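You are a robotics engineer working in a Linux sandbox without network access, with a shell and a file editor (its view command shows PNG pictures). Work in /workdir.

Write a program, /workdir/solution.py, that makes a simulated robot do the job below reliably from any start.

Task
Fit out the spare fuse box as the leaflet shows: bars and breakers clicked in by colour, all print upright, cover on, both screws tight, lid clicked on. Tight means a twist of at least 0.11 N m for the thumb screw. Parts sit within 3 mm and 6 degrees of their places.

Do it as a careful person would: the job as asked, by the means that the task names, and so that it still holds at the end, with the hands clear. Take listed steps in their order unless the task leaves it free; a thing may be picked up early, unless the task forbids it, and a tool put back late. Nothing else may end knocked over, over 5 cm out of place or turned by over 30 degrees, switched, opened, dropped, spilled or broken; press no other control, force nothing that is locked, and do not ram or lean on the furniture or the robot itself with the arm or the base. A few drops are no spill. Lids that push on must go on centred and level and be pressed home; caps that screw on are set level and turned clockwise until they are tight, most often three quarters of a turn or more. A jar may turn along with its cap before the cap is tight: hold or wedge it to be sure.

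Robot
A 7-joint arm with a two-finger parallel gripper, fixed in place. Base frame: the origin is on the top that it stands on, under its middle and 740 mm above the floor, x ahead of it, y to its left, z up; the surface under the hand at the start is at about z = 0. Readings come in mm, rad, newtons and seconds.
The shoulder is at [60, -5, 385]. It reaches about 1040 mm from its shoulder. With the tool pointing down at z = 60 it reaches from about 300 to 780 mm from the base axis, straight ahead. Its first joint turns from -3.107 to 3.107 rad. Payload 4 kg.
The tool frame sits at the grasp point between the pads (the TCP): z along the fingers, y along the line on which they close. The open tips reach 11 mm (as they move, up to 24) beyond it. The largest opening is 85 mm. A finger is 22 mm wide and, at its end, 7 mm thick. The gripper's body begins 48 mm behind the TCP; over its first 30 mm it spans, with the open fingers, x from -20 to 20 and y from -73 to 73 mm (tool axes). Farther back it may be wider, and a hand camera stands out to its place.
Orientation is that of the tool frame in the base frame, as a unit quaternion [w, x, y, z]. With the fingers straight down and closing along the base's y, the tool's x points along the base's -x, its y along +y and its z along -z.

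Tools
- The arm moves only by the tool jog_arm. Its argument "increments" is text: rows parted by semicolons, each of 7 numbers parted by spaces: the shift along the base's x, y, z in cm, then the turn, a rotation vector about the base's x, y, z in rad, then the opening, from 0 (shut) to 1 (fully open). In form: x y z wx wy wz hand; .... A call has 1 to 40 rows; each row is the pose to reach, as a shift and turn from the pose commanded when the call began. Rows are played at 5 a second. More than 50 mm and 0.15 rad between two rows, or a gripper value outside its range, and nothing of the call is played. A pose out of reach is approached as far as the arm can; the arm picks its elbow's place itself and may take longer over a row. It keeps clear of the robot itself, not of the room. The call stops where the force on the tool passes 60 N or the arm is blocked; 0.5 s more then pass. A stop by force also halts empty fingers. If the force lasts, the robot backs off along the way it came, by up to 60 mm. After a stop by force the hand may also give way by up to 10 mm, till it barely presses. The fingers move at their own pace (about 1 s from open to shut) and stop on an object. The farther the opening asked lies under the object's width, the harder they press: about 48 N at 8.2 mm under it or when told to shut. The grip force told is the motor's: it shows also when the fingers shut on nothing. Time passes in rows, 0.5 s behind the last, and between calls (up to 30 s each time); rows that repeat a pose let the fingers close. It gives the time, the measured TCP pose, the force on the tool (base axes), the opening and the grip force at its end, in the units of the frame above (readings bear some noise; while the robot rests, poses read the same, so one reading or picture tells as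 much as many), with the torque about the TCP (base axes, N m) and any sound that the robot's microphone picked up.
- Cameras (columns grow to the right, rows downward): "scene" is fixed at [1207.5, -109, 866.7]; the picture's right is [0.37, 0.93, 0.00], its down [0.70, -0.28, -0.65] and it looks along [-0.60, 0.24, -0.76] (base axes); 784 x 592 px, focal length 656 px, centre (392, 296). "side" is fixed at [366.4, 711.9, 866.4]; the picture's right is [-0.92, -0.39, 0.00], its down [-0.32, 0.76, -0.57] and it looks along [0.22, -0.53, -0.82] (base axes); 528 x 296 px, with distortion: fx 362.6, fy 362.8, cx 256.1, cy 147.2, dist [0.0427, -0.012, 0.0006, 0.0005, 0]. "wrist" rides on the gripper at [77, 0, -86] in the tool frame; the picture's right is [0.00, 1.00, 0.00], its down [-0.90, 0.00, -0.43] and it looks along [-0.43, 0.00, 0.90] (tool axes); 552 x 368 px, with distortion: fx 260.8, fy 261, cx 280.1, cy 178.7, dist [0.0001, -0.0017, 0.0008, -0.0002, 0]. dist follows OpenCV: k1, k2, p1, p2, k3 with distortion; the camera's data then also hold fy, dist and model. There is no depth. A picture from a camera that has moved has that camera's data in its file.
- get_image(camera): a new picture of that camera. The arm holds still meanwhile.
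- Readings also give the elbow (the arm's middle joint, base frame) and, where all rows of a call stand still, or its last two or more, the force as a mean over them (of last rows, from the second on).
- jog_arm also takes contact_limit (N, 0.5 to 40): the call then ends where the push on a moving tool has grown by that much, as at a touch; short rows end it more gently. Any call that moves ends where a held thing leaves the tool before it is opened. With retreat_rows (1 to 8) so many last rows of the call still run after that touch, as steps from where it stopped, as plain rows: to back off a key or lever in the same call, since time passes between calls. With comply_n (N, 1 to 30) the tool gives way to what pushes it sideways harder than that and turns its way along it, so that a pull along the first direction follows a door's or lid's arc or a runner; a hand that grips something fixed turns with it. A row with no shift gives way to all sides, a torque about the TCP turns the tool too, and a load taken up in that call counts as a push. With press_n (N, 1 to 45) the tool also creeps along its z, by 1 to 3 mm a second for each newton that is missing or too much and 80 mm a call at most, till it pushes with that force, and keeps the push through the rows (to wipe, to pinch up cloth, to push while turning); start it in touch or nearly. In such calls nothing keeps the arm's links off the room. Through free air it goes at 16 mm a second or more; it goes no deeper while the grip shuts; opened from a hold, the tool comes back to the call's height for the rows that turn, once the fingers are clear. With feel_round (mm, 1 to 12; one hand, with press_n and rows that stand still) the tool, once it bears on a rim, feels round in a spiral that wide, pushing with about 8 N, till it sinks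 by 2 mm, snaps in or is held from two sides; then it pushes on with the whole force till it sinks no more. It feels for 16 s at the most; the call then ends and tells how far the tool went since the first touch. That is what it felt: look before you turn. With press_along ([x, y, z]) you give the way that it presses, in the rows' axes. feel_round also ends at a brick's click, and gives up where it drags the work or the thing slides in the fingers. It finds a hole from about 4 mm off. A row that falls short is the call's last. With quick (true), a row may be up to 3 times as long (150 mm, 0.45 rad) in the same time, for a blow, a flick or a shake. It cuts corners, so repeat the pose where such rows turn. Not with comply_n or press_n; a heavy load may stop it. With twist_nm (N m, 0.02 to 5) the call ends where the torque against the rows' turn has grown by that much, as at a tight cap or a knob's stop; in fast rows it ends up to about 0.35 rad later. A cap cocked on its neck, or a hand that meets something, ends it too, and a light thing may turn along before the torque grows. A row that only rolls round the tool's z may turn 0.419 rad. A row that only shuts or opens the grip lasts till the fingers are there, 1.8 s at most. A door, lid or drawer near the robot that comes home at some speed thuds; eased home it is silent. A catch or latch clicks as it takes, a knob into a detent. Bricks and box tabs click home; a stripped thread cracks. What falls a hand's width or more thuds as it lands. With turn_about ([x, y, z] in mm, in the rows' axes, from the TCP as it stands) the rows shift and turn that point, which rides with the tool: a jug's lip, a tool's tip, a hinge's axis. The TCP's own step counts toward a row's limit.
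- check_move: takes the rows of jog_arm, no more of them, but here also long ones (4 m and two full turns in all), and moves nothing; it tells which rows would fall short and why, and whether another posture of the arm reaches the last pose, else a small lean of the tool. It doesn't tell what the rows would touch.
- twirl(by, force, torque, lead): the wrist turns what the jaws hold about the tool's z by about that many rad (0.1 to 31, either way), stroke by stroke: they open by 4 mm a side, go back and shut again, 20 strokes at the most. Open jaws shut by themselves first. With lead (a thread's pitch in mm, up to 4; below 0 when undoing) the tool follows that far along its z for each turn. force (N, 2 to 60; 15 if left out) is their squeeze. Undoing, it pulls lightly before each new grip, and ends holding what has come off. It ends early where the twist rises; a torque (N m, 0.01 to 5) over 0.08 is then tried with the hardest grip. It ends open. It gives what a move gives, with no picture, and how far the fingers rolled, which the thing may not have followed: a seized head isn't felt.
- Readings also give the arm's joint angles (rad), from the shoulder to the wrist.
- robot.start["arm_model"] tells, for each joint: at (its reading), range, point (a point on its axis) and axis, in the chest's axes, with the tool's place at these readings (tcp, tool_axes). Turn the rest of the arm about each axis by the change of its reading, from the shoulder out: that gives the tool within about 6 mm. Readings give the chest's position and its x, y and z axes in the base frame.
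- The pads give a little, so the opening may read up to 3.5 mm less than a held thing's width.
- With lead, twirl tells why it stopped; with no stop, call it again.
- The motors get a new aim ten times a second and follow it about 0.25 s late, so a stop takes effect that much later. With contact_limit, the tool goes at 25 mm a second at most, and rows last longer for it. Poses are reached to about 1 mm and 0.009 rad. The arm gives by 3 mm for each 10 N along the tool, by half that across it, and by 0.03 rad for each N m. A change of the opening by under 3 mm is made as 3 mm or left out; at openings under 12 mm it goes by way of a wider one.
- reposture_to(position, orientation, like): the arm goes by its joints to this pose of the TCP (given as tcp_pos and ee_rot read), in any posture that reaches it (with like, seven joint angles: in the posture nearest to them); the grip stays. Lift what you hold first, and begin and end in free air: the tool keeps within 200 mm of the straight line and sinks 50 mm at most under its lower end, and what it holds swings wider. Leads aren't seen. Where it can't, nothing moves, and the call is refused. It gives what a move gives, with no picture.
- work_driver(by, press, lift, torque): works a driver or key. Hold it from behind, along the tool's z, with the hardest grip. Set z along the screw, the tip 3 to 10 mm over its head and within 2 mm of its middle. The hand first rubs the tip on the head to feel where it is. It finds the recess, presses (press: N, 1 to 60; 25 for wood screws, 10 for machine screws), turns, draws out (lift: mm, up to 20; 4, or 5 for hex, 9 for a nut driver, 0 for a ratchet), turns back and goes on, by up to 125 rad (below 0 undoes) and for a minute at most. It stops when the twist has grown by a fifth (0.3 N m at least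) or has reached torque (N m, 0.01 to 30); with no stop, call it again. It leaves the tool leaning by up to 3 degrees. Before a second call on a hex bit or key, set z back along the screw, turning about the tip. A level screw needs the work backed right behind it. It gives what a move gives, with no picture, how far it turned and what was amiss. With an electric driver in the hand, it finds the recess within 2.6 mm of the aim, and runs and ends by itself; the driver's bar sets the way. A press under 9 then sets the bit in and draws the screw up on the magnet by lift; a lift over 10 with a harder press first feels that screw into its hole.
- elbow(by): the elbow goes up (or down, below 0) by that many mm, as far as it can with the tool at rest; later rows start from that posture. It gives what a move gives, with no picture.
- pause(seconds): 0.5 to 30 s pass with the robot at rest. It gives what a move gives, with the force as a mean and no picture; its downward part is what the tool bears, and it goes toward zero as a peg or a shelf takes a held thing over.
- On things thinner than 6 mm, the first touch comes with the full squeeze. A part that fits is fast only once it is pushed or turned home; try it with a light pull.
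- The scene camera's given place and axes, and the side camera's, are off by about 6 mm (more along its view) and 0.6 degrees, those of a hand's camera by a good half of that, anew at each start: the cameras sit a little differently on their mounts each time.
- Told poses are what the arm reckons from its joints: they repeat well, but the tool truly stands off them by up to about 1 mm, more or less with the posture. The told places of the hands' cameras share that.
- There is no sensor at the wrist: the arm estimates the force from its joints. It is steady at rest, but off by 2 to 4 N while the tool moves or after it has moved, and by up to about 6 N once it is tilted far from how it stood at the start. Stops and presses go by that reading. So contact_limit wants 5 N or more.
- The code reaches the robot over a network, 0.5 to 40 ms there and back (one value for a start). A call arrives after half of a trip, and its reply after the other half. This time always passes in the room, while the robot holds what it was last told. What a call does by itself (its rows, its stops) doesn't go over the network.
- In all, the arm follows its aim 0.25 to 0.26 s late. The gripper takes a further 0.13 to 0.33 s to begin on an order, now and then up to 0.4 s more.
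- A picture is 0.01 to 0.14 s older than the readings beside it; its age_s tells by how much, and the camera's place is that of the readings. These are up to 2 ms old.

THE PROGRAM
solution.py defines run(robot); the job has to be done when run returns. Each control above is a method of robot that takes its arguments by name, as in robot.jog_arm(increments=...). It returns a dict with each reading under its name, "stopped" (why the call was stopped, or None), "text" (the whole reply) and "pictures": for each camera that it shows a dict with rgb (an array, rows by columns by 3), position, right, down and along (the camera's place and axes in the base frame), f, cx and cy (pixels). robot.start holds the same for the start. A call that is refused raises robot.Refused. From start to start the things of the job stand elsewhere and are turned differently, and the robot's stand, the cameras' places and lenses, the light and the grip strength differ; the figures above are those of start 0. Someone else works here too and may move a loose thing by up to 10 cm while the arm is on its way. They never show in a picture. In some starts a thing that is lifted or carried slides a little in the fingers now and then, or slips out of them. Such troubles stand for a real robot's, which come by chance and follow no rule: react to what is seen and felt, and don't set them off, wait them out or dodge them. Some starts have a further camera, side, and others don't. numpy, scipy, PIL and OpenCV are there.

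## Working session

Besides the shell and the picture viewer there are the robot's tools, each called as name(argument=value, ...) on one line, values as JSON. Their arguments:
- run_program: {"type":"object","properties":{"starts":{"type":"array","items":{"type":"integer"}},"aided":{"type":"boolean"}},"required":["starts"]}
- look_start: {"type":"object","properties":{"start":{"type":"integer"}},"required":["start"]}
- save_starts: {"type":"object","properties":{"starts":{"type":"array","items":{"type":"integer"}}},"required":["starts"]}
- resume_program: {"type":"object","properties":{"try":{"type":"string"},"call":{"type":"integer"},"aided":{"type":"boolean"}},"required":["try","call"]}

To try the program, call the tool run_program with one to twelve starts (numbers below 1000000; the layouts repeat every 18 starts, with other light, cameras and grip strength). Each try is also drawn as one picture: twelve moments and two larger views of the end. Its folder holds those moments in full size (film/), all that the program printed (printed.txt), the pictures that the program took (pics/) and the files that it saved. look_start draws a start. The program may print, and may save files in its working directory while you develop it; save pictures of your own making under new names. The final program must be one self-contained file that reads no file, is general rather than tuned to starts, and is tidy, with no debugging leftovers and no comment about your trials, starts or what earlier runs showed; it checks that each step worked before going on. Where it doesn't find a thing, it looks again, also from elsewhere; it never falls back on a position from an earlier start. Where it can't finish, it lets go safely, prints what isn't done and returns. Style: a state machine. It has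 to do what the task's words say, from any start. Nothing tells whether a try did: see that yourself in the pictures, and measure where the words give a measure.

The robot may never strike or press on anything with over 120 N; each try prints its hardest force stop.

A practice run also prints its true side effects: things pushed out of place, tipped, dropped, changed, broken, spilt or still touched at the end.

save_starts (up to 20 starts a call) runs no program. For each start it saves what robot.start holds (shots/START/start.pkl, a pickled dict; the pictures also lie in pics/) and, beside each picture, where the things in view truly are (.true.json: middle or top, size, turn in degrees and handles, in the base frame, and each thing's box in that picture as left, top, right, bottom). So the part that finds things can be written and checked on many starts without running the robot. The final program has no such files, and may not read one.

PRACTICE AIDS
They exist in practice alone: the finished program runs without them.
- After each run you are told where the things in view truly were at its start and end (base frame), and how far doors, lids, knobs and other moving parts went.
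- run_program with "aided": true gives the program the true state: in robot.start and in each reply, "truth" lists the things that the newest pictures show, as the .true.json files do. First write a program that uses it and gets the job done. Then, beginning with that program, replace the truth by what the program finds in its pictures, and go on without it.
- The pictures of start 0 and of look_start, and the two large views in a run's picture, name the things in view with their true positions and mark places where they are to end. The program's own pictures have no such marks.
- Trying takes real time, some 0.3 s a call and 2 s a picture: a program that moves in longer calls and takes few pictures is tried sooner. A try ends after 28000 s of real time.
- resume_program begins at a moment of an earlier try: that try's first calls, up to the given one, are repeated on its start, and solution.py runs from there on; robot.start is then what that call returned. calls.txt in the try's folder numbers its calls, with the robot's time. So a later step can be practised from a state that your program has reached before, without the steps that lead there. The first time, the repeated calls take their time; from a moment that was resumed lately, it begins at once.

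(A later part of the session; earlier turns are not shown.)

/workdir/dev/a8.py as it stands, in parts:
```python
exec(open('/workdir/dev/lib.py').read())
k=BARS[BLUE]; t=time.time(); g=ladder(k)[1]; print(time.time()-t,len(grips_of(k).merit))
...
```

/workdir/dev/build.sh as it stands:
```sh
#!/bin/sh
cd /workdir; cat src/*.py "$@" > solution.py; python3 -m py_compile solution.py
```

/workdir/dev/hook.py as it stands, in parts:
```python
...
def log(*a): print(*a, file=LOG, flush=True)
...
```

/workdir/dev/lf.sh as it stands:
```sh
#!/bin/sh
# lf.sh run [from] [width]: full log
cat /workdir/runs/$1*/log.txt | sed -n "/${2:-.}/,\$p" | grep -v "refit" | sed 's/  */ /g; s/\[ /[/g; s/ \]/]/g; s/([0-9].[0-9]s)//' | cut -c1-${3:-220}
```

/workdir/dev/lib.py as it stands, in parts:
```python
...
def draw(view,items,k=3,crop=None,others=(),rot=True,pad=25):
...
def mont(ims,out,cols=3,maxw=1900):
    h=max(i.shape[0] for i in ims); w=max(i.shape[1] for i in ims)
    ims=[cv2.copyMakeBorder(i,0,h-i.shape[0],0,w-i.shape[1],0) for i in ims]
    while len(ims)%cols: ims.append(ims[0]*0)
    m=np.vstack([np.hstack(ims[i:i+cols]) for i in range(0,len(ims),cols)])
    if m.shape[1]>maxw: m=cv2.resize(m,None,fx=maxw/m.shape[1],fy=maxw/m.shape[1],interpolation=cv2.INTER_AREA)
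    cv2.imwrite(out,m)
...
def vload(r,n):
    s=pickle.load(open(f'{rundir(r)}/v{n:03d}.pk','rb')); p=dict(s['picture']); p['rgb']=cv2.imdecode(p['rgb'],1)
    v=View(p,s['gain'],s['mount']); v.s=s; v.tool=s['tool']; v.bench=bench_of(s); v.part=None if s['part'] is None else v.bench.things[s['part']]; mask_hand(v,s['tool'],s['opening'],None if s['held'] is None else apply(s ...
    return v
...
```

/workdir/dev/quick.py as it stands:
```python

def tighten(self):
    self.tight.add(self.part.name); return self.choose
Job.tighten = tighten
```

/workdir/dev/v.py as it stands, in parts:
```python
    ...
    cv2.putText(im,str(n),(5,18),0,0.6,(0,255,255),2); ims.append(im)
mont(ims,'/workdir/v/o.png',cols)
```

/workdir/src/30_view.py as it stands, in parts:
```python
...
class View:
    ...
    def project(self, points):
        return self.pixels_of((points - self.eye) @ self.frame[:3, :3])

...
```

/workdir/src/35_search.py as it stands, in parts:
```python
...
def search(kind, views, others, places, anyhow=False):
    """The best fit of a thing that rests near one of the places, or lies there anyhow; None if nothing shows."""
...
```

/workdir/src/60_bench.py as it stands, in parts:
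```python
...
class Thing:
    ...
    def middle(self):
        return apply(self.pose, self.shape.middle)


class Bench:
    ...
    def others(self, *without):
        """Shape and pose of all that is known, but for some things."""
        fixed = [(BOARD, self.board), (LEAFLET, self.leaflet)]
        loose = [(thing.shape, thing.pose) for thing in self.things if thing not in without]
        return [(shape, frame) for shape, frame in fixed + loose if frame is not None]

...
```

run_program(starts=[3,4,0,6,10,14], aided=true)

```text
start 3: the program ran to its end; ended at 1040 s after 602 calls; force stops 0; side effects: none; picture: runs/026_start3/film.png
truly, at the start (base frame, mm): spare fuse box middle [601.0, -75.0, 39.0], turned -47.0 degrees; fuse box cover middle [911.0, -287.0, 36.0], turned 137.0 degrees; blue neutral bar middle [806.0, -78.0, 16.0], turned 72.0 degrees; green earth bar middle [643.0, 91.0, 16.0], turned 143.0 degrees; wide main switch module middle [582.0, 153.0, 28.0], turned 36.0 degrees; six amp breaker middle [356.0, 165.0, 48.0], turned 135.0 degrees; ten amp breaker middle [451.0, 69.0, 48.0], turned 135.0 degrees; twenty amp breaker middle [470.0, 209.0, 48.0], turned 135.0 degrees; twenty-five amp breaker middle [404.0, 117.0, 48.0], turned 135.0 degrees; thirty-two amp breaker middle [423.0, 256.0, 48.0], turned 135.0 degrees; thumb screw middle [441.0, 4.0, 20.0], turned 130.0 degrees; thumb screw middle [300.0, -27.0, 10.0], turned -38.0 degrees; smoked lid middle [704.0, -290.0, 20.0], turned -58.0 degrees; fuse box board middle [605.0, -60.0, 13.0], turned 135.0 degrees; fuse box leaflet middle [437.0, -311.0, 133.0], turned 134.0 degrees
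truly, at the end (base frame, mm): spare fuse box middle [602.0, -75.0, 39.0], turned -47.0 degrees; fuse box cover middle [602.0, -75.0, 58.0], turned -47.0 degrees; blue neutral bar middle [615.0, -8.0, 42.0], turned 134.0 degrees; green earth bar middle [669.0, -67.0, 42.0], turned 133.0 degrees; wide main switch module middle [571.0, -42.0, 56.0], turned -47.0 degrees; six amp breaker middle [590.0, -62.0, 56.0], turned -47.0 degrees; ten amp breaker middle [602.0, -75.0, 56.0], turned -47.0 degrees; twenty amp breaker middle [614.0, -88.0, 56.0], turned -47.0 degrees; twenty-five amp breaker middle [626.0, -101.0, 56.0], turned -47.0 degrees; thirty-two amp breaker middle [639.0, -115.0, 56.0], turned -47.0 degrees; thumb screw middle [531.0, 2.0, 77.0], turned 59.0 degrees; thumb screw middle [670.0, -157.0, 82.0], turned 148.0 degrees; smoked lid middle [602.0, -75.0, 89.0], turned -47.0 degrees; fuse box board middle [605.0, -60.0, 13.0], turned 135.0 degrees; fuse box leaflet middle [437.0, -311.0, 133.0], turned 134.0 degrees
yellow breaker: it has slid too far in the fingers
right screw: it has not stayed in its place
The fuse box is fitted out.

start 4: the program ran to its end; ended at 795 s after 491 calls; force stops 0; side effects: none; picture: runs/026_start4/film.png
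truly, at the start (base frame, mm): spare fuse box middle [547.0, -11.0, 39.0], turned -39.0 degrees; fuse box cover middle [853.0, -196.0, 36.0], turned -34.0 degrees; blue neutral bar middle [745.0, 31.0, 10.0], turned 133.0 degrees; green earth bar middle [595.0, 164.0, 16.0], turned 152.0 degrees; wide main switch module middle [474.0, 177.0, 28.0], turned -55.0 degrees; six amp breaker middle [320.0, 200.0, 48.0], turned 135.0 degrees; ten amp breaker middle [416.0, 105.0, 48.0], turned 135.0 degrees; twenty amp breaker middle [435.0, 244.0, 48.0], turned 135.0 degrees; twenty-five amp breaker middle [368.0, 152.0, 48.0], turned 135.0 degrees; thirty-two amp breaker middle [387.0, 291.0, 48.0], turned 135.0 degrees; thumb screw middle [339.0, 54.0, 27.0], turned 135.0 degrees; thumb screw middle [262.0, 42.0, 10.0], turned 87.0 degrees; smoked lid middle [711.0, -324.0, 20.0], turned 68.0 degrees
truly, at the end (base frame, mm): spare fuse box middle [548.0, -11.0, 39.0], turned -39.0 degrees; fuse box cover middle [547.0, -11.0, 58.0], turned -39.0 degrees; blue neutral bar middle [552.0, 57.0, 42.0], turned -39.0 degrees; green earth bar middle [613.0, 6.0, 42.0], turned -39.0 degrees; wide main switch module middle [513.0, 17.0, 56.0], turned -39.0 degrees; six amp breaker middle [534.0, 0.0, 56.0], turned -39.0 degrees; ten amp breaker middle [548.0, -11.0, 56.0], turned -39.0 degrees; twenty amp breaker middle [561.0, -23.0, 56.0], turned -39.0 degrees; twenty-five amp breaker middle [575.0, -34.0, 56.0], turned -39.0 degrees; thirty-two amp breaker middle [589.0, -45.0, 56.0], turned -39.0 degrees; thumb screw middle [629.0, -78.0, 77.0], turned 114.0 degrees; thumb screw middle [467.0, 56.0, 77.0], turned 71.0 degrees; smoked lid middle [547.0, -11.0, 89.0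], turned -39.0 degrees; fuse box board middle [569.0, -25.0, 13.0], turned 135.0 degrees; fuse box leaflet middle [347.0, -232.0, 133.0], turned 131.0 degrees
right screw: it is not where it was
The fuse box is fitted out.

start 0: the program ran to its end; ended at 1229 s after 724 calls; force stops 0; side effects: none; picture: runs/026_start0/film.png
truly, at the start (base frame, mm): spare fuse box middle [529.0, 89.0, 39.0], turned -41.0 degrees; fuse box cover middle [813.0, -49.0, 36.0], turned 135.0 degrees; blue neutral bar middle [713.0, 95.0, 16.0], turned 120.0 degrees; green earth bar middle [565.0, 254.0, 16.0], turned -98.0 degrees; wide main switch module middle [630.0, 189.0, 28.0], turned 50.0 degrees; six amp breaker middle [320.0, 342.0, 48.0], turned 135.0 degrees; ten amp breaker middle [416.0, 246.0, 48.0], turned 135.0 degrees; twenty amp breaker middle [435.0, 385.0, 48.0], turned 135.0 degrees; twenty-five amp breaker middle [368.0, 294.0, 48.0], turned 135.0 degrees; thirty-two amp breaker middle [387.0, 433.0, 48.0], turned 135.0 degrees; thumb screw middle [289.0, 178.0, 20.0], turned 143.0 degrees; thumb screw middle [308.0, 226.0, 27.0], turned 135.0 degrees; smoked lid middle [706.0, -196.0, 20.0], turned -32.0 degrees; fuse box leaflet middle [352.0, -85.0, 133.0], turned 132.0 degrees; yellow t-shirt middle [630.0, -475.0, 22.0], its own corners (two of the hem, then the upper outer ends) [[578.0, -456.0, 3.0], [638.0, -474.0, 2.0], [610.0, -542.0, 1.0], [681.0, -363.0, 2.0]], the middle of its top edge [688.0, -482.0, 2.0], 22% lying open
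truly, at the end (base frame, mm): spare fuse box middle [529.0, 88.0, 39.0], turned -41.0 degrees; fuse box cover middle [529.0, 88.0, 58.0], turned -41.0 degrees; blue neutral bar middle [535.0, 156.0, 42.0], turned -41.0 degrees; green earth bar middle [595.0, 104.0, 42.0], turned -41.0 degrees; wide main switch module middle [495.0, 118.0, 56.0], turned -41.0 degrees; six amp breaker middle [515.0, 100.0, 56.0], turned -41.0 degrees; ten amp breaker middle [529.0, 88.0, 56.0], turned -41.0 degrees; twenty amp breaker middle [542.0, 77.0, 56.0], turned -41.0 degrees; twenty-five amp breaker middle [556.0, 65.0, 56.0], turned -41.0 degrees; thirty-two amp breaker middle [570.0, 53.0, 56.0], turned -41.0 degrees; thumb screw middle [450.0, 157.0, 77.0], turned 79.0 degrees; thumb screw middle [608.0, 20.0, 77.0], turned -143.0 degrees; smoked lid middle [529.0, 88.0, 89.0], turned 139.0 degrees; fuse box board middle [569.0, 117.0, 13.0], turned 135.0 degrees; fuse box leaflet middle [352.0, -85.0, 133.0], turned 132.0 degrees
blue bar: the arm was held up
green bar: the hand met something
green bar: it does not go into its place
blue breaker: it has left the fingers
left screw: it is not where it was
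left screw: it is not where it was
left screw: it is not where it was
left screw: it is not where it was
right screw: it does not go into its place
right screw: it has not stayed in its place
The fuse box is fitted out.

start 6: the program ran to its end; ended at 309 s after 185 calls; force stops 0; side effects: none; picture: runs/026_start6/film.png
truly, at the start (base frame, mm): spare fuse box middle [544.0, -49.0, 39.0], turned 135.0 degrees; fuse box cover middle [864.0, -209.0, 36.0], turned -46.0 degrees; blue neutral bar middle [716.0, 17.0, 16.0], turned -118.0 degrees; green earth bar middle [636.0, 106.0, 16.0], turned -54.0 degrees; wide main switch module middle [294.0, 311.0, 26.0], turned 135.0 degrees; six amp breaker middle [320.0, 200.0, 48.0], turned 135.0 degrees; ten amp breaker middle [416.0, 105.0, 48.0], turned 135.0 degrees; twenty amp breaker middle [435.0, 244.0, 48.0], turned 135.0 degrees; twenty-five amp breaker middle [368.0, 152.0, 48.0], turned 135.0 degrees; thirty-two amp breaker middle [387.0, 291.0, 48.0], turned 135.0 degrees; thumb screw middle [371.0, 53.0, 20.0], turned -175.0 degrees; smoked lid middle [712.0, -327.0, 20.0], turned 135.0 degrees; fuse box board middle [569.0, -25.0, 13.0], turned 135.0 degrees
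truly, at the end (base frame, mm): spare fuse box middle [545.0, -49.0, 39.0], turned 135.0 degrees; fuse box cover middle [864.0, -209.0, 36.0], turned -46.0 degrees; blue neutral bar middle [534.0, -117.0, 42.0], turned 135.0 degrees; green earth bar middle [636.0, 106.0, 16.0], turned -54.0 degrees; wide main switch module middle [294.0, 311.0, 26.0], turned 135.0 degrees; six amp breaker middle [320.0, 200.0, 48.0], turned 135.0 degrees; ten amp breaker middle [416.0, 105.0, 48.0], turned 135.0 degrees; twenty amp breaker middle [435.0, 244.0, 48.0], turned 135.0 degrees; twenty-five amp breaker middle [368.0, 152.0, 48.0], turned 135.0 degrees; thirty-two amp breaker middle [387.0, 291.0, 48.0], turned 135.0 degrees; thumb screw middle [371.0, 53.0, 20.0], turned 130.0 degrees; smoked lid middle [712.0, -327.0, 20.0], turned 135.0 degrees; fuse box board middle [569.0, -25.0, 13.0], turned 135.0 degrees; fuse box leaflet middle [353.0, -244.0, 133.0], turned 127.0 degrees
green bar: it is not where it was
green bar: it is not where it was
green bar: it is not where it was
green bar: it is not where it was
green bar: it is not where it was
green bar: it is not where it was
green bar: it is not where it was
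green bar: it is not where it was
green bar: it is not where it was
green bar: it is not where it was
green bar: it is not where it was
Not done: green bar not fitted, main switch not fitted, green breaker not fitted, red breaker not fitted, blue breaker not fitted, yellow breaker not fitted, purple breaker not fitted, cover not fitted, left screw not fitted, right screw not fitted, lid not fitted, left screw not tight, right screw not tight

start 10: the program ran to its end; ended at 836 s after 507 calls; force stops 0; side effects: none; picture: runs/026_start10/film.png
truly, at the start (base frame, mm): spare fuse box middle [580.0, -14.0, 39.0], turned 135.0 degrees; fuse box cover middle [849.0, -156.0, 36.0], turned 135.0 degrees; blue neutral bar middle [728.0, 77.0, 16.0], turned -98.0 degrees; green earth bar middle [639.0, 200.0, 13.0], turned 123.0 degrees; wide main switch module middle [260.0, 227.0, 28.0], turned 150.0 degrees; six amp breaker middle [356.0, 235.0, 48.0], turned 135.0 degrees; ten amp breaker middle [451.0, 140.0, 48.0], turned 135.0 degrees; twenty amp breaker middle [470.0, 279.0, 48.0], turned 135.0 degrees; twenty-five amp breaker middle [404.0, 187.0, 48.0], turned 135.0 degrees; thirty-two amp breaker middle [423.0, 327.0, 48.0], turned 135.0 degrees; thumb screw middle [393.0, 26.0, 20.0], turned -86.0 degrees; thumb screw middle [307.0, 43.0, 10.0], turned -160.0 degrees; smoked lid middle [707.0, -222.0, 20.0], turned -46.0 degrees; fuse box leaflet middle [465.0, -246.0, 133.0], turned 140.0 degrees
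truly, at the end (base frame, mm): spare fuse box middle [578.0, -14.0, 39.0], turned 135.0 degrees; fuse box cover middle [578.0, -15.0, 58.0], turned 135.0 degrees; blue neutral bar middle [568.0, -82.0, 42.0], turned -44.0 degrees; green earth bar middle [511.0, -25.0, 42.0], turned 135.0 degrees; wide main switch module middle [610.0, -46.0, 56.0], turned 135.0 degrees; six amp breaker middle [591.0, -27.0, 56.0], turned 135.0 degrees; ten amp breaker middle [578.0, -14.0, 56.0], turned 136.0 degrees; twenty amp breaker middle [566.0, -2.0, 56.0], turned 135.0 degrees; twenty-five amp breaker middle [553.0, 11.0, 56.0], turned 135.0 degrees; thirty-two amp breaker middle [540.0, 23.0, 56.0], turned 136.0 degrees; thumb screw middle [504.0, 59.0, 77.0], turned 72.0 degrees; thumb screw middle [653.0, -88.0, 77.0], turned -68.0 degrees; smoked lid middle [578.0, -15.0, 89.0], turned -45.0 degrees; fuse box board middle [605.0, 11.0, 13.0], turned 135.0 degrees; fuse box leaflet middle [465.0, -246.0, 133.0], turned 140.0 degrees
blue breaker: it has left the fingers
The fuse box is fitted out.

start 14: the program ran to its end; ended at 737 s after 457 calls; force stops 0; side effects: none; picture: runs/026_start14/film.png
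truly, at the start (base frame, mm): spare fuse box middle [527.0, 32.0, 39.0], turned 141.0 degrees; fuse box cover middle [813.0, -120.0, 36.0], turned 135.0 degrees; blue neutral bar middle [702.0, 137.0, 14.0], turned -38.0 degrees; green earth bar middle [594.0, 165.0, 16.0], turned 22.0 degrees; wide main switch module middle [557.0, 236.0, 28.0], turned 133.0 degrees; six amp breaker middle [320.0, 271.0, 48.0], turned 135.0 degrees; ten amp breaker middle [416.0, 175.0, 48.0], turned 135.0 degrees; twenty amp breaker middle [435.0, 315.0, 48.0], turned 135.0 degrees; twenty-five amp breaker middle [368.0, 223.0, 48.0], turned 135.0 degrees; thirty-two amp breaker middle [387.0, 362.0, 48.0], turned 135.0 degrees; thumb screw middle [269.0, 90.0, 10.0], turned -112.0 degrees; thumb screw middle [308.0, 156.0, 27.0], turned 135.0 degrees; smoked lid middle [654.0, -175.0, 20.0], turned -58.0 degrees; fuse box board middle [569.0, 46.0, 13.0], turned 135.0 degrees; fuse box leaflet middle [383.0, -183.0, 133.0], turned 134.0 degrees
truly, at the end (base frame, mm): spare fuse box middle [527.0, 32.0, 39.0], turned 141.0 degrees; fuse box cover middle [527.0, 32.0, 58.0], turned 141.0 degrees; blue neutral bar middle [523.0, -36.0, 42.0], turned 141.0 degrees; green earth bar middle [462.0, 15.0, 42.0], turned -39.0 degrees; wide main switch module middle [562.0, 3.0, 56.0], turned 140.0 degrees; six amp breaker middle [541.0, 20.0, 56.0], turned 140.0 degrees; ten amp breaker middle [527.0, 32.0, 56.0], turned 140.0 degrees; twenty amp breaker middle [513.0, 43.0, 56.0], turned 140.0 degrees; twenty-five amp breaker middle [500.0, 55.0, 56.0], turned 141.0 degrees; thirty-two amp breaker middle [486.0, 66.0, 56.0], turned 141.0 degrees; thumb screw middle [446.0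, 99.0, 77.0], turned 80.0 degrees; thumb screw middle [608.0, -35.0, 77.0], turned 90.0 degrees; smoked lid middle [527.0, 32.0, 89.0], turned -39.0 degrees; fuse box board middle [569.0, 46.0, 13.0], turned 135.0 degrees; fuse box leaflet middle [383.0, -183.0, 133.0], turned 134.0 degrees
left screw: no grip can be had
The fuse box is fitted out.
```

```bash
cd /workdir; grep -h "== finish" runs/026*/log.txt
python3 - <<'EOF'
import re,glob,numpy as np
for f in sorted(glob.glob('/workdir/runs/026*/log.txt')):
    cur=None; first=None; out=[]
    for l in open(f):
        if l.startswith('=='):
            st=l.split()[1]; cur=' '.join(l.split('#')[0].split()[2:])
            if st=='grasp': first=None
        if 'picture v' in l: pic=l.split()[-1]
        m=re.search(r'in_hand TRUE \[(.*?)\] err \[(.*?)\] tilt (\S+) (SLID )?(\S+)',l)
        if m:
            t=np.array(m[1].split(),float); e=np.array(m[2].split(),float)
            if first is None: first=t; prev=t
            if m[4] or np.linalg.norm(e)>2.4 or np.linalg.norm(t-prev)>2: print(f[-16:-8][-3:],pic,st[:5],cur[:9],'true moved',np.round(t-prev,1),'err',e,'tilt',m[3],m[4] or '',m[5])
            prev=t
EOF
```

```text
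== finish lid #723 t=1227 real=1756 cpu=197 mem=384
== finish lid #506 t=834 real=1189 cpu=134 mem=386
== finish lid #456 t=735 real=1103 cpu=119 mem=385
== finish lid #601 t=1037 real=1473 cpu=151 mem=384
== finish lid #490 t=793 real=1171 cpu=128 mem=384
rt0 v015 grasp blue bar true moved [0. 0. 0.] err [-1.2  0.9 -3.1] tilt 90/90  0.54
rt0 v018 recov blue bar true moved [-0.5 -0.5 -2.5] err [-0.8  0.1 -1.2] tilt 96/90  0.53
rt0 v025 grasp blue bar true moved [0. 0. 0.] err [ 1.5 -0.4 -3.8] tilt 90/90  0.46
rt0 v026 set_d blue bar true moved [ 0.5 -0.6  0.8] err [ 1.2  0.6 -4.1] tilt 90/90  0.51
rt0 v033 set_d blue bar true moved [-0.1  0.2  1. ] err [-0.6 -0.2 -3.5] tilt 0/0  0.58
rt0 v039 grasp blue bar true moved [0. 0. 0.] err [ 0.2  0.4 -3.1] tilt 0/1  0.43
rt0 v040 bring blue bar true moved [-0.4  1.3 -0.5] err [ 0.3  0.5 -3. ] tilt 1/0  0.49
rt0 v041 bring blue bar true moved [ 0.7 -0.2  0. ] err [-0.5  0.5 -2.9] tilt 1/0  0.47
rt0 v042 seat blue bar true moved [-0.5  0.   0.7] err [-0.1  0.8 -3.5] tilt 1/1  0.54
rt0 v053 grasp green bar true moved [0. 0. 0.] err [-0.2  0.1 -2.4] tilt 90/90  0.53
rt0 v054 set_d green bar true moved [-1.2 -0.3  0.1] err [ 0.8 -0.1 -2.9] tilt 90/90  0.54
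rt0 v060 grasp green bar true moved [0. 0. 0.] err [-1.5  0.8 -2.2] tilt 90/90  0.30
rt0 v067 grasp green bar true moved [0. 0. 0.] err [ 1.2 -0.3 -3.6] tilt 0/0  0.38
rt0 v068 bring green bar true moved [0.6 0.3 2.5] err [ 1.3  0.2 -5.7] tilt 0/0  0.41
rt0 v069 bring green bar true moved [ 0.1  0.  -0.6] err [ 1.1  0.2 -5.1] tilt 0/0  0.36
rt0 v072 recov green bar true moved [ 0.5 -0.1  0.9] err [-0.4  0.1 -7. ] tilt 25/25  0.26
rt0 v073 set_d green bar true moved [-0.9  0.2  0. ] err [-1.1  0.8 -2.5] tilt 1/5 SLID  0.51
rt0 v079 grasp green bar true moved [0. 0. 0.] err [ 0.6  1.  -4.7] tilt 0/1  0.41
rt0 v080 bring green bar true moved [-0.4  0.7  0. ] err [ 0.9  0.5 -4.4] tilt 0/0  0.44
rt0 v081 bring green bar true moved [0.1 0.2 0. ] err [ 0.9  0.1 -4.7] tilt 0/0  0.39
rt0 v082 seat green bar true moved [-0.1  0.2 -0.3] err [ 0.7  0.4 -4.5] tilt 0/0  0.43
rt0 v088 grasp main swit true moved [0. 0. 0.] err [-1.1  0.8 -3.2] tilt 90/90  0.38
rt0 v089 set_d main swit true moved [-0.2 -0.1 -0.1] err [-0.9  0.4 -3. ] tilt 90/89  0.34
rt0 v095 grasp main swit true moved [0. 0. 0.] err [ 1.9 -0.2 -1.6] tilt 90/90  0.59
rt0 v096 set_d main swit true moved [-0.2  0.2  0.8] err [-0.3 -0.2 -3.2] tilt 0/0 SLID  0.56
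rt0 v147 grasp yellow br true moved [0. 0. 0.] err [-1.7 -0.  -1.9] tilt 0/0  0.46
rt0 v156 grasp purple br true moved [0. 0. 0.] err [-1.7  0.2 -2.2] tilt 0/0  0.35
rt0 v157 bring purple br true moved [ 0.1 -0.6  3.6] err [ 1.3  0.2 -0.4] tilt 1/7 SLID  0.40
rt0 v165 grasp cover true moved [0. 0. 0.] err [-0.9  0.1 -3.1] tilt 0/0  0.65
rt0 v167 bring cover true moved [-0.5 -0.1  0.4] err [-0.6 -0.1 -2.6] tilt 0/0  0.58
rt0 v169 seat cover true moved [-0.5  0.3  0.8] err [-0.7  0.  -2.7] tilt 0/0  0.54
rt0 v198 bring left scre true moved [ 0.  -0.2  0.9] err [ 0.9 -0.9 -1.9] tilt 1/4 SLID  0.55
rt0 v200 seat left scre true moved [0.4 1.2 0.4] err [ 0.2 -1.4 -2.1] tilt 0/0  0.58
rt0 v208 grasp right scr true moved [0. 0. 0.] err [-3.   0.5 -0.3] tilt 0/19  0.49
rt0 v209 bring right scr true moved [-0.2  0.9 -0.4] err [-2.5 -0.6  0. ] tilt 18/0  0.46
rt0 v210 bring right scr true moved [ 0.1 -0.4  0.6] err [-2.6  0.1 -0.4] tilt 19/0  0.47
rt0 v211 bring right scr true moved [ 2.   0.4 -1.6] err [-4.4 -0.4  1.3] tilt 36/0  0.34
rt0 v212 bring right scr true moved [-0.2 -0.9  0.5] err [-4.3  0.4  0.8] tilt 36/0  0.43
rt0 v213 seat right scr true moved [ 1.3  0.7 -2.7] err [-5.8 -0.1  3.4] tilt 51/0  0.45
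rt0 v222 set_d right scr true moved [-1.1 -0.3  0. ] err [-0.4 -0.8 -2.8] tilt 90/94 SLID  0.48
rt0 v228 grasp right scr true moved [0. 0. 0.] err [-0.5  0.9 -2.4] tilt 90/90  0.49
rt0 v229 bring right scr true moved [-0.5 -0.3 -0.5] err [-1.  -0.3 -2.5] tilt 0/2 SLID  0.50
rt0 v230 bring right scr true moved [1.1 0.  0.5] err [-1.9 -0.5 -2.8] tilt 3/0  0.45
rt0 v231 seat right scr true moved [-0.9  0.2  0. ] err [-1.  -0.9 -2.8] tilt 0/0  0.36
rt0 v242 seat lid true moved [ 0.9 -0.2  0.9] err [-1.3  0.4 -2.1] tilt 1/0  0.63
t10 v039 set_d green bar true moved [-0.7  0.  -0.2] err [0.  1.2 1.5] tilt 1/0 SLID  0.55
t10 v055 set_d main swit true moved [ 1.  -0.2  2.3] err [-0.2  1.2  2.1] tilt 6/6 SLID  0.61
t10 v063 bring main swit true moved [ 0.6  0.4 -0.5] err [ 0.4 -0.5  2.5] tilt 0/0  0.64
t10 v138 bring left scre true moved [ 0.  -0.1  1.4] err [ 1.6 -0.6  0.1] tilt 1/5 SLID  0.67
t10 v149 set_d right scr true moved [ 0.2 -0.2 -0.2] err [0.7 1.4 0.2] tilt 90/88 SLID  0.54
t10 v155 grasp right scr true moved [0. 0. 0.] err [ 0.2  1.9 -1.8] tilt 90/92 SLID  0.55
t10 v156 bring right scr true moved [-0.2 -0.2 -0.5] err [2.2 0.3 0.2] tilt 2/9 SLID  0.51
t10 v158 seat right scr true moved [ 0.1 -0.3  2.2] err [ 1.9  0.2 -2.2] tilt 0/1  0.58
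t14 v015 grasp blue bar true moved [0. 0. 0.] err [-0.4  0.6 -3.4] tilt 57/57  0.52
t14 v016 set_d blue bar true moved [-0.5  0.  -0.2] err [ 0.1  0.1 -3.3] tilt 1/0  0.48
t14 v022 grasp blue bar true moved [0. 0. 0.] err [-0.4  0.8 -3.3] tilt 0/1  0.59
t14 v023 bring blue bar true moved [ 0.3 -0.2 -0.2] err [-0.4  1.1 -3.1] tilt 1/0  0.53
t14 v024 bring blue bar true moved [ 0.5  0.1 -0.3] err [-1.2  0.7 -2.8] tilt 1/0  0.56
t14 v025 seat blue bar true moved [-0.2 -0.1  0.4] err [-0.9  0.7 -3. ] tilt 1/0  0.55
t14 v031 grasp green bar true moved [0. 0. 0.] err [ 0.3  0.4 -3.3] tilt 90/90  0.54
t14 v032 set_d green bar true moved [-0.1 -0.3  0.2] err [-0.5  1.  -3.8] tilt 0/0  0.49
t14 v038 grasp green bar true moved [0. 0. 0.] err [ 0.5 -0.4 -3.2] tilt 0/0  0.40
t14 v039 bring green bar true moved [-0.3 -0.4 -0.2] err [ 0.5 -0.4 -3.2] tilt 0/0  0.43
t14 v040 bring green bar true moved [ 0.5  0.1 -0.2] err [ 0.1 -0.1 -3.4] tilt 0/0  0.39
t14 v041 seat green bar true moved [0.1 0.1 0. ] err [ 0.1 -0.6 -3.1] tilt 0/1  0.49
t14 v048 set_d main swit true moved [-0.2  0.8  0.2] err [ 0.1  0.2 -1.5] tilt 1/0 SLID  0.60
t14 v075 seat red break true moved [-0.5 -0.4  0.4] err [ 1.2  0.1 -2.2] tilt 0/0  0.26
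t14 v108 grasp cover true moved [0. 0. 0.] err [ 1.5  0.5 -2.7] tilt 0/0  0.58
t14 v109 bring cover true moved [0.2 0.  0.2] err [ 1.   0.4 -2.5] tilt 0/0  0.60
t14 v110 bring cover true moved [ 0.4 -0.4 -0.5] err [ 1.2  0.5 -2.1] tilt 1/0  0.60
t14 v111 bring cover true moved [-0.4  0.7  0.5] err [ 1.1 -0.2 -2.5] tilt 0/0  0.63
t14 v112 seat cover true moved [-0.1 -0.7 -0.7] err [ 1.4  0.6 -2.1] tilt 0/0  0.55
t14 v127 bring right scr true moved [-0.2  0.2 -0.2] err [ 0.5 -0.5  0.7] tilt 2/1 SLID  0.56
rt3 v016 set_d blue bar true moved [-0.8  1.3  0.4] err [ 1.6 -1.5 -1.4] tilt 90/90  0.53
rt3 v023 set_d blue bar true moved [-0.5 -0.3  0.2] err [-0.9  1.1 -2. ] tilt 1/1  0.49
rt3 v029 grasp blue bar true moved [0. 0. 0.] err [ 1.9 -0.6 -2.2] tilt 0/0  0.48
rt3 v030 bring blue bar true moved [ 0.5 -1.5 -1. ] err [ 0.7  1.5 -2. ] tilt 1/0  0.48
rt3 v031 bring blue bar true moved [1.  0.2 0.8] err [-0.2  1.3 -2.8] tilt 0/0  0.45
rt3 v032 seat blue bar true moved [ 0.  -0.2 -0.6] err [-0.2  1.5 -2.2] tilt 0/0  0.46
rt3 v046 set_d green bar true moved [ 0.2 -0.3  1. ] err [-0.9  0.8 -2.9] tilt 1/1  0.45
rt3 v052 grasp green bar true moved [0. 0. 0.] err [-1.5  0.9 -2.5] tilt 0/0  0.44
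rt3 v053 bring green bar true moved [-0.9  1.4  0.1] err [ 0.1 -1.6 -2.3] tilt 1/0  0.45
rt3 v069 set_d main swit true moved [-2.1  0.5  0.9] err [ 0.9 -1.1 -0.5] tilt 0/1  0.51
rt3 v076 bring main swit true moved [-0.2 -2.2  0. ] err [1.4 1.  0.3] tilt 0/0  0.51
rt3 v084 grasp green bre true moved [0. 0. 0.] err [-2.8  0.5  0.5] tilt 0/0  0.49
rt3 v085 bring green bre true moved [-2.3  0.1  0.5] err [1.2 0.7 0.4] tilt 0/0  0.48
rt3 v093 grasp red break true moved [0. 0. 0.] err [-2.5  0.4  1. ] tilt 0/0  0.47
rt3 v095 bring red break true moved [ 0.3 -0.1  0.3] err [ 1.6  1.2 -0.1] tilt 0/0 SLID  0.52
rt3 v111 grasp yellow br true moved [0. 0. 0.] err [-2.6  0.6 -0.2] tilt 0/0  0.52
rt3 v112 bring yellow br true moved [-1.4  0.2  0. ] err [1.4 1.1 0.1] tilt 1/1 SLID  0.54
rt3 v122 grasp yellow br true moved [0. 0. 0.] err [-2.6  1.7  0.3] tilt 0/0  0.45
rt3 v140 grasp cover true moved [0. 0. 0.] err [-2.9 -0.3 -0.3] tilt 0/0  0.60
rt3 v141 bring cover true moved [-1.9 -1.2  0.3] err [ 1.   1.3 -1.5] tilt 1/1 SLID  0.64
rt3 v144 seat cover true moved [-1.2 -0.5 -2.4] err [ 1.1  1.6 -0.9] tilt 0/0 SLID  0.59
rt3 v159 grasp left scre true moved [0. 0. 0.] err [-2.9  0.9  0.6] tilt 90/89  0.58
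rt3 v160 bring left scre true moved [-1.5  1.4  1. ] err [ 0.8 -0.9  1.3] tilt 1/2 SLID  0.48
rt3 v161 bring left scre true moved [ 0.2 -0.2 -0.9] err [ 0.7 -1.3  2.3] tilt 1/0  0.51
rt3 v170 grasp right scr true moved [0. 0. 0.] err [-4.6 -1.9 10.8] tilt 90/23  0.28
rt3 v171 bring right scr true moved [ 0.1 -0.1  0. ] err [-4.3 -1.  11.2] tilt 112/0  0.29
rt3 v172 bring right scr true moved [0.1 0.1 0. ] err [-4.5 -1.4 11.1] tilt 111/0  0.34
rt3 v173 seat right scr true moved [-0.5 -0.7 -0.7] err [-3.7 -0.9 11.9] tilt 111/0  0.35
rt3 v181 grasp right scr true moved [0. 0. 0.] err [-3.8  0.5  6.7] tilt 91/0  0.39
rt3 v182 bring right scr true moved [0.8 0.7 1.3] err [-4.8 -1.   5.2] tilt 91/0  0.46
rt3 v183 bring right scr true moved [-0.5 -0.3 -0.9] err [-4.2 -0.7  6.1] tilt 91/0  0.46
rt3 v184 seat right scr true moved [-0.5  0.6  0.1] err [-3.9 -1.2  5.7] tilt 91/0  0.50
rt3 v192 grasp lid true moved [0. 0. 0.] err [2.1 0.8 1. ] tilt 0/0  0.49
rt4 v015 grasp blue bar true moved [0. 0. 0.] err [ 1.5  0.1 -2.5] tilt 127/122  0.64
rt4 v016 set_d blue bar true moved [-1.5  0.8 -0.5] err [ 1.9  0.  -1.5] tilt 94/89  0.58
rt4 v029 grasp blue bar true moved [0. 0. 0.] err [ 0.2  0.1 -2.9] tilt 0/1  0.50
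rt4 v030 bring blue bar true moved [-1.1 -0.1 -0.7] err [ 1.   0.2 -2.8] tilt 1/0  0.47
rt4 v031 bring blue bar true moved [-0.3 -0.1 -0.3] err [ 1.1  0.  -2.4] tilt 1/0  0.43
rt4 v032 seat blue bar true moved [0.6 0.3 0.8] err [ 0.5  0.1 -3. ] tilt 1/0  0.53
rt4 v039 set_d green bar true moved [-1.3  1.6  0.2] err [ 1.3 -0.3 -1.1] tilt 0/0  0.36
rt4 v046 bring green bar true moved [ 0.  -0.7  0.6] err [ 0.1  0.1 -2.9] tilt 1/0  0.41
rt4 v048 seat green bar true moved [-0.5 -0.3  0.5] err [ 0.4  0.6 -3.2] tilt 1/0  0.45
rt4 v055 set_d main swit true moved [ 0.  -0.9 -0.1] err [-1.4 -0.2  1.1] tilt 0/0 SLID  0.60
rt4 v089 bring blue brea true moved [-2.1 -0.4 -0.1] err [ 0.3 -0.  -1.4] tilt 0/0  0.57
rt4 v091 seat blue brea true moved [-0.3 -0.4  0.8] err [ 1.1  0.5 -2.3] tilt 1/1  0.54
rt4 v128 set_d left scre true moved [-1.2  0.1  0.6] err [ 0.7 -0.9 -2.2] tilt 90/90  0.45
rt6 v016 set_d blue bar true moved [ 0.4 -1.3  1.1] err [-1.7  1.2  1.6] tilt 0/1 SLID  0.43
```

```bash
cd /workdir; t(){ echo "--- $1 $2"; dev/lf.sh 026_start$1 . 170 | grep -v "jog_ax[0-9]* -> [^s]*$\|elbow" | grep -B$3 -m1 "$2" | sed 's/TRUE \[[^]]*\]//' | tr '\n' '|' | sed 's/| #[0-9]* picture/ @/g; s/|/\n/g'; }; t 6 "TROUBLE green" 9; t 0 "held up" 5; t 0 "met some" 8;  t 0 "TROUBLE left" 10; t 14 "TROUBLE left" 5; t 3 "TROUBLE yellow" 3; t 3 "== grasp right" 16; t 0 "== grasp right" 16
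```

```text
--- 6 TROUBLE green
 find green bar True [645.6 112.5 16.] rpy [90. -0. -53.9] moved [0.19 -0.04 0.35] 0.3deg 
== reach green bar #73 t=138 real=230
 plan final=False w=56.0 tool [0. 18.6 21.1] rpy [180. -60. -90.] lean 30>60 goal [537. 151.6 10.] rpy [-0. -0. -0.1] 
== approach green bar #76 t=150 real=241 @ v028
 track green bar True moved [0.12 -0.13 0.29] 0.0deg  err [-0.2 -0.6 -0.2] tilt 90/90 
 #78 t=153 jog_ax5 conta=7.0 -> [620.8 94.1 68.3] F[1.8 -2. 2.4] w66.0  @ v029
 track green bar False moved [0. 0. 0.] 0.0deg  err [-0.2 -0.6 -0.2] tilt 90/90 
!! TROUBLE green bar it is not where it was
--- 0 held up
 track blue bar True moved [0.06 -0.09 0.18] 0.1deg  err [-0.5 0.6 -3.2] tilt 90/90 
== grasp blue bar #32 t=76 real=127 @ v015
 in_hand  err [-1.2 0.9 -3.1] tilt 90/90 0.54 n138 intool moved [-0.13 0.68 0.37] 0.6deg inbox [131.4 115.6 66.8] rpy [90.1 -0.6 161.2] 
== set_down blue bar #35 t=80 real=132
!! TROUBLE blue bar the arm was held up
--- 0 met some
== approach green bar #129 t=234 real=347 @ v045
 track green bar True moved [1.25 -0.13 2.75] 12.4deg  err [-1.5 -0.1 -2.1] tilt 90/90 
 #131 t=238 jog_ax5 conta=7.0 -> [546.6 256.5 67.5] F[-0.6 -1.5 -0.1] w65.5  @ v046
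 track green bar True moved [-0.05 -0.07 -0.14] 0.1deg  err [-1.8 -0.2 -1.6] tilt 90/90 
 #133 t=240 jog_ax4 conta=7.0 -> [554.6 255.4 43.8] F[0.2 -0.7 -0.4] w65.5 stopped in row 3: the force on the tool changed by as much a  @ v047
!! TROUBLE green bar the hand met something
--- 0 TROUBLE left
 plan final=True w=19.2 tool [-18.4 0. 33.3] rpy [180. -60. 0.] lean 38>60 goal [450.8 157.6 64.8] rpy [-0. 0. -86.2] 
== approach left screw #537 t=906 real=1277 @ v174
 track left screw True moved [0.08 -0.01 -0.11] 0.2deg  err [-0.1 0.8 -2.4] tilt 90/90 
 #539 t=909 jog_ax5 conta=7.0 -> [303.5 203.2 73.5] F[0.1 -1.3 -1.3] w29.2  @ v175
 track left screw True moved [0.02 -0.02 -0.17] 0.0deg  err [-0. 0.8 -2.3] tilt 90/90 
 #541 t=911 jog_ax4 conta=7.0 -> [298.8 194.6 40.3] F[-1. -3.1 -1.3] w29.2  @ v176
 track left screw False moved [0. 0. 0.] 0.0deg  err [-0. 0.8 -2.3] tilt 90/90 
!! TROUBLE left screw it is not where it was
--- 14 TROUBLE left
 #358 picture v115 @ v116
 find left screw True [264. 75.5 11.7] rpy [90. 81.1 158.4] moved [0.55 -0.17 -0.2] 0.8deg 
== reach left screw #360 t=570 real=847
 plan None 
!! TROUBLE left screw no grip can be had
--- 3 TROUBLE yellow
 #354 picture v112
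 in_hand  err [1.4 1.1 0.1] tilt 1/1 SLID 0.54 n204 intool moved [2.27 0.39 0.83] 0.8deg inbox [41.3 -0.8 87.8] rpy [0. -0.7 -0.5] 
 track fuse box True moved [0.25 -0.02 -0.26] 0.2deg  err [2.6 0.8 -0.8] tilt 0/0 
!! TROUBLE yellow breaker it has slid too far in the fingers
--- 3 == grasp right
== choose left screw #518 t=920 real=1302
== locate right screw #518 t=920 real=1302 @ v165 @ v166
 find right screw True [288.6 -21.8 -12.4] rpy [4.9 16.7 -8.] moved [-24.53 14.77 -24.94] 155.0deg 
== reach right screw #523 t=926 real=1308
 plan final=True w=19.2 tool [-6.4 0. 41.9] rpy [180. 7.5 0.] lean 25>7 goal [674.1 -153.9 64.8] rpy [0. -0.1 -47.4] 
== approach right screw #524 t=935 real=1321 @ v167
 track right screw True moved [-1.12 -0.63 0.33] 3.4deg  err [-4.2 0.5 11.3] tilt 90/19 
 #526 t=938 jog_ax5 conta=7.0 -> [303. -26.4 63.2] F[1.3 1.1 -0.1] w29.5  @ v168
 track right screw True moved [-0.64 -0.36 0.49] 2.4deg  err [-4.1 0.1 11.2] tilt 90/21 
 #528 t=941 jog_ax4 conta=7.0 -> [295.7 -23.4 30.] F[0.9 0.6 2.1] w29.5  @ v169
 track right screw True moved [-0.68 -0.14 0.59] 2.5deg  err [-4.2 -0.3 10.9] tilt 90/23 
== grasp right screw #529 t=941 real=1327
--- 0 == grasp right
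== choose left screw #604 t=1017 real=1421
== locate right screw #604 t=1017 real=1421 @ v203 @ v204
 find right screw True [302.5 231.4 13.7] rpy [-5.5 18.4 -56.] moved [-6.22 5.24 0.36] 74.5deg 
== reach right screw #609 t=1022 real=1427
 plan final=True w=19.2 tool [-9. 0. 42.1] rpy [180. 0. 0.] lean 19>0 goal [608.9 19.6 64.2] rpy [-0. -0. -41.2] 
== approach right screw #610 t=1032 real=1441 @ v205
 track right screw True moved [0.01 -0.17 0.01] 0.4deg  err [-2.9 -0.7 0.5] tilt 0/19 
 #612 t=1035 jog_ax5 conta=7.0 -> [310.1 224.3 91.] F[-0.1 0.6 -1.2] w29.2  @ v206
 track right screw True moved [-0.04 -0.22 -0.05] 0.5deg  err [-2.8 -0.6 0.5] tilt 0/19 
 #614 t=1037 jog_ax4 conta=7.0 -> [306.6 228.2 56.] F[1. -1. -2.2] w29.2  @ v207
 track right screw True moved [0.02 -0.21 0.15] 0.3deg  err [-2.7 -0.5 0.3] tilt 0/19 
== grasp right screw #615 t=1037 real=1447
```

```bash
cd /workdir; cat > dev/w.py <<'EOF'
exec(open('/workdir/dev/lib.py').read())
# w.py k cols half run:n ... crops about the current part, outline drawn unless n ends in r
k,cols,h=float(sys.argv[1]),int(sys.argv[2]),int(sys.argv[3]); ims=[]
for a in sys.argv[4:]:
    r,n=a.split(':'); v=vload(r,int(n.rstrip('r'))); p=v.part
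    c=np.clip(v.project(p.middle[None])[0],h,np.array(v.clear.shape[::-1])-h).astype(int); crop=[c[0]-h,c[1]-h,c[0]+h,c[1]+h]
    im=draw(v,[] if n[-1]=='r' else [(p.shape,p.pose)],k,crop,v.bench.others())
    cv2.putText(im,a[-9:].replace('start',''),(5,18),0,0.55,(0,255,255),2); ims.append(im)
mont(ims,'/workdir/v/o.png',cols)
EOF
tail -14 dev/lib.py; python3 dev/w.py 2.2 5 65 026_start6:29 026_start0:176 026_start0:203r 026_start0:204r 026_start0:206 026_start3:165r 026_start3:166r 026_start3:168 026_start3:171 026_start3:176r; dev/lf.sh 026_start0 "== set_down blue" 200 | head -5
```

```text
    if crop: im=im[int(crop[1]*k):int(crop[3]*k),int(crop[0]*k):int(crop[2]*k)]
    return np.ascontiguousarray(im[::-1,::-1])
def sload(r,c):
    d=rundir(r); s=pickle.load(open(sorted(glob.glob(f'{d}/s{c:04d}_*.pk'),key=__import__('os').path.getmtime)[-1],'rb')); b=bench_of(s); K=Kinematics(pickle.load(open(f'{d}/start.pk','rb')))
    return s,b,Planner(b,K),K,None if s['part'] is None else b.things[s['part']]
def follow(K,q,frames):
    Q=[]
    for target in frames:
        for _ in range(3):
            tool,points,axes=K.forward(q)
            e=np.r_[(target[:3,3]-tool[:3,3])/300,rotation_vector(target[:3,:3]@tool[:3,:3].T)]
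            J=np.r_[np.cross(axes,tool[:3,3]-points).T/300,axes.T]; q=q+J.T@np.linalg.solve(J@J.T+1e-3*np.eye(6),e)
        Q.append(q)
    return np.array(Q)
== set_down blue bar #35 t=80 real=132
 #36 t=86 jog_ax25 -> [660.5 -78. 77.1] F[-2.8 0. 17.6] w22.9 
!! TROUBLE blue bar the arm was held up
== recover blue bar #36 t=86 real=139
 #37 t=88 jog_ax8 -> [658.7 -77.8 126.4] F[0.8 -0.8 -0.5] w22.9 
```

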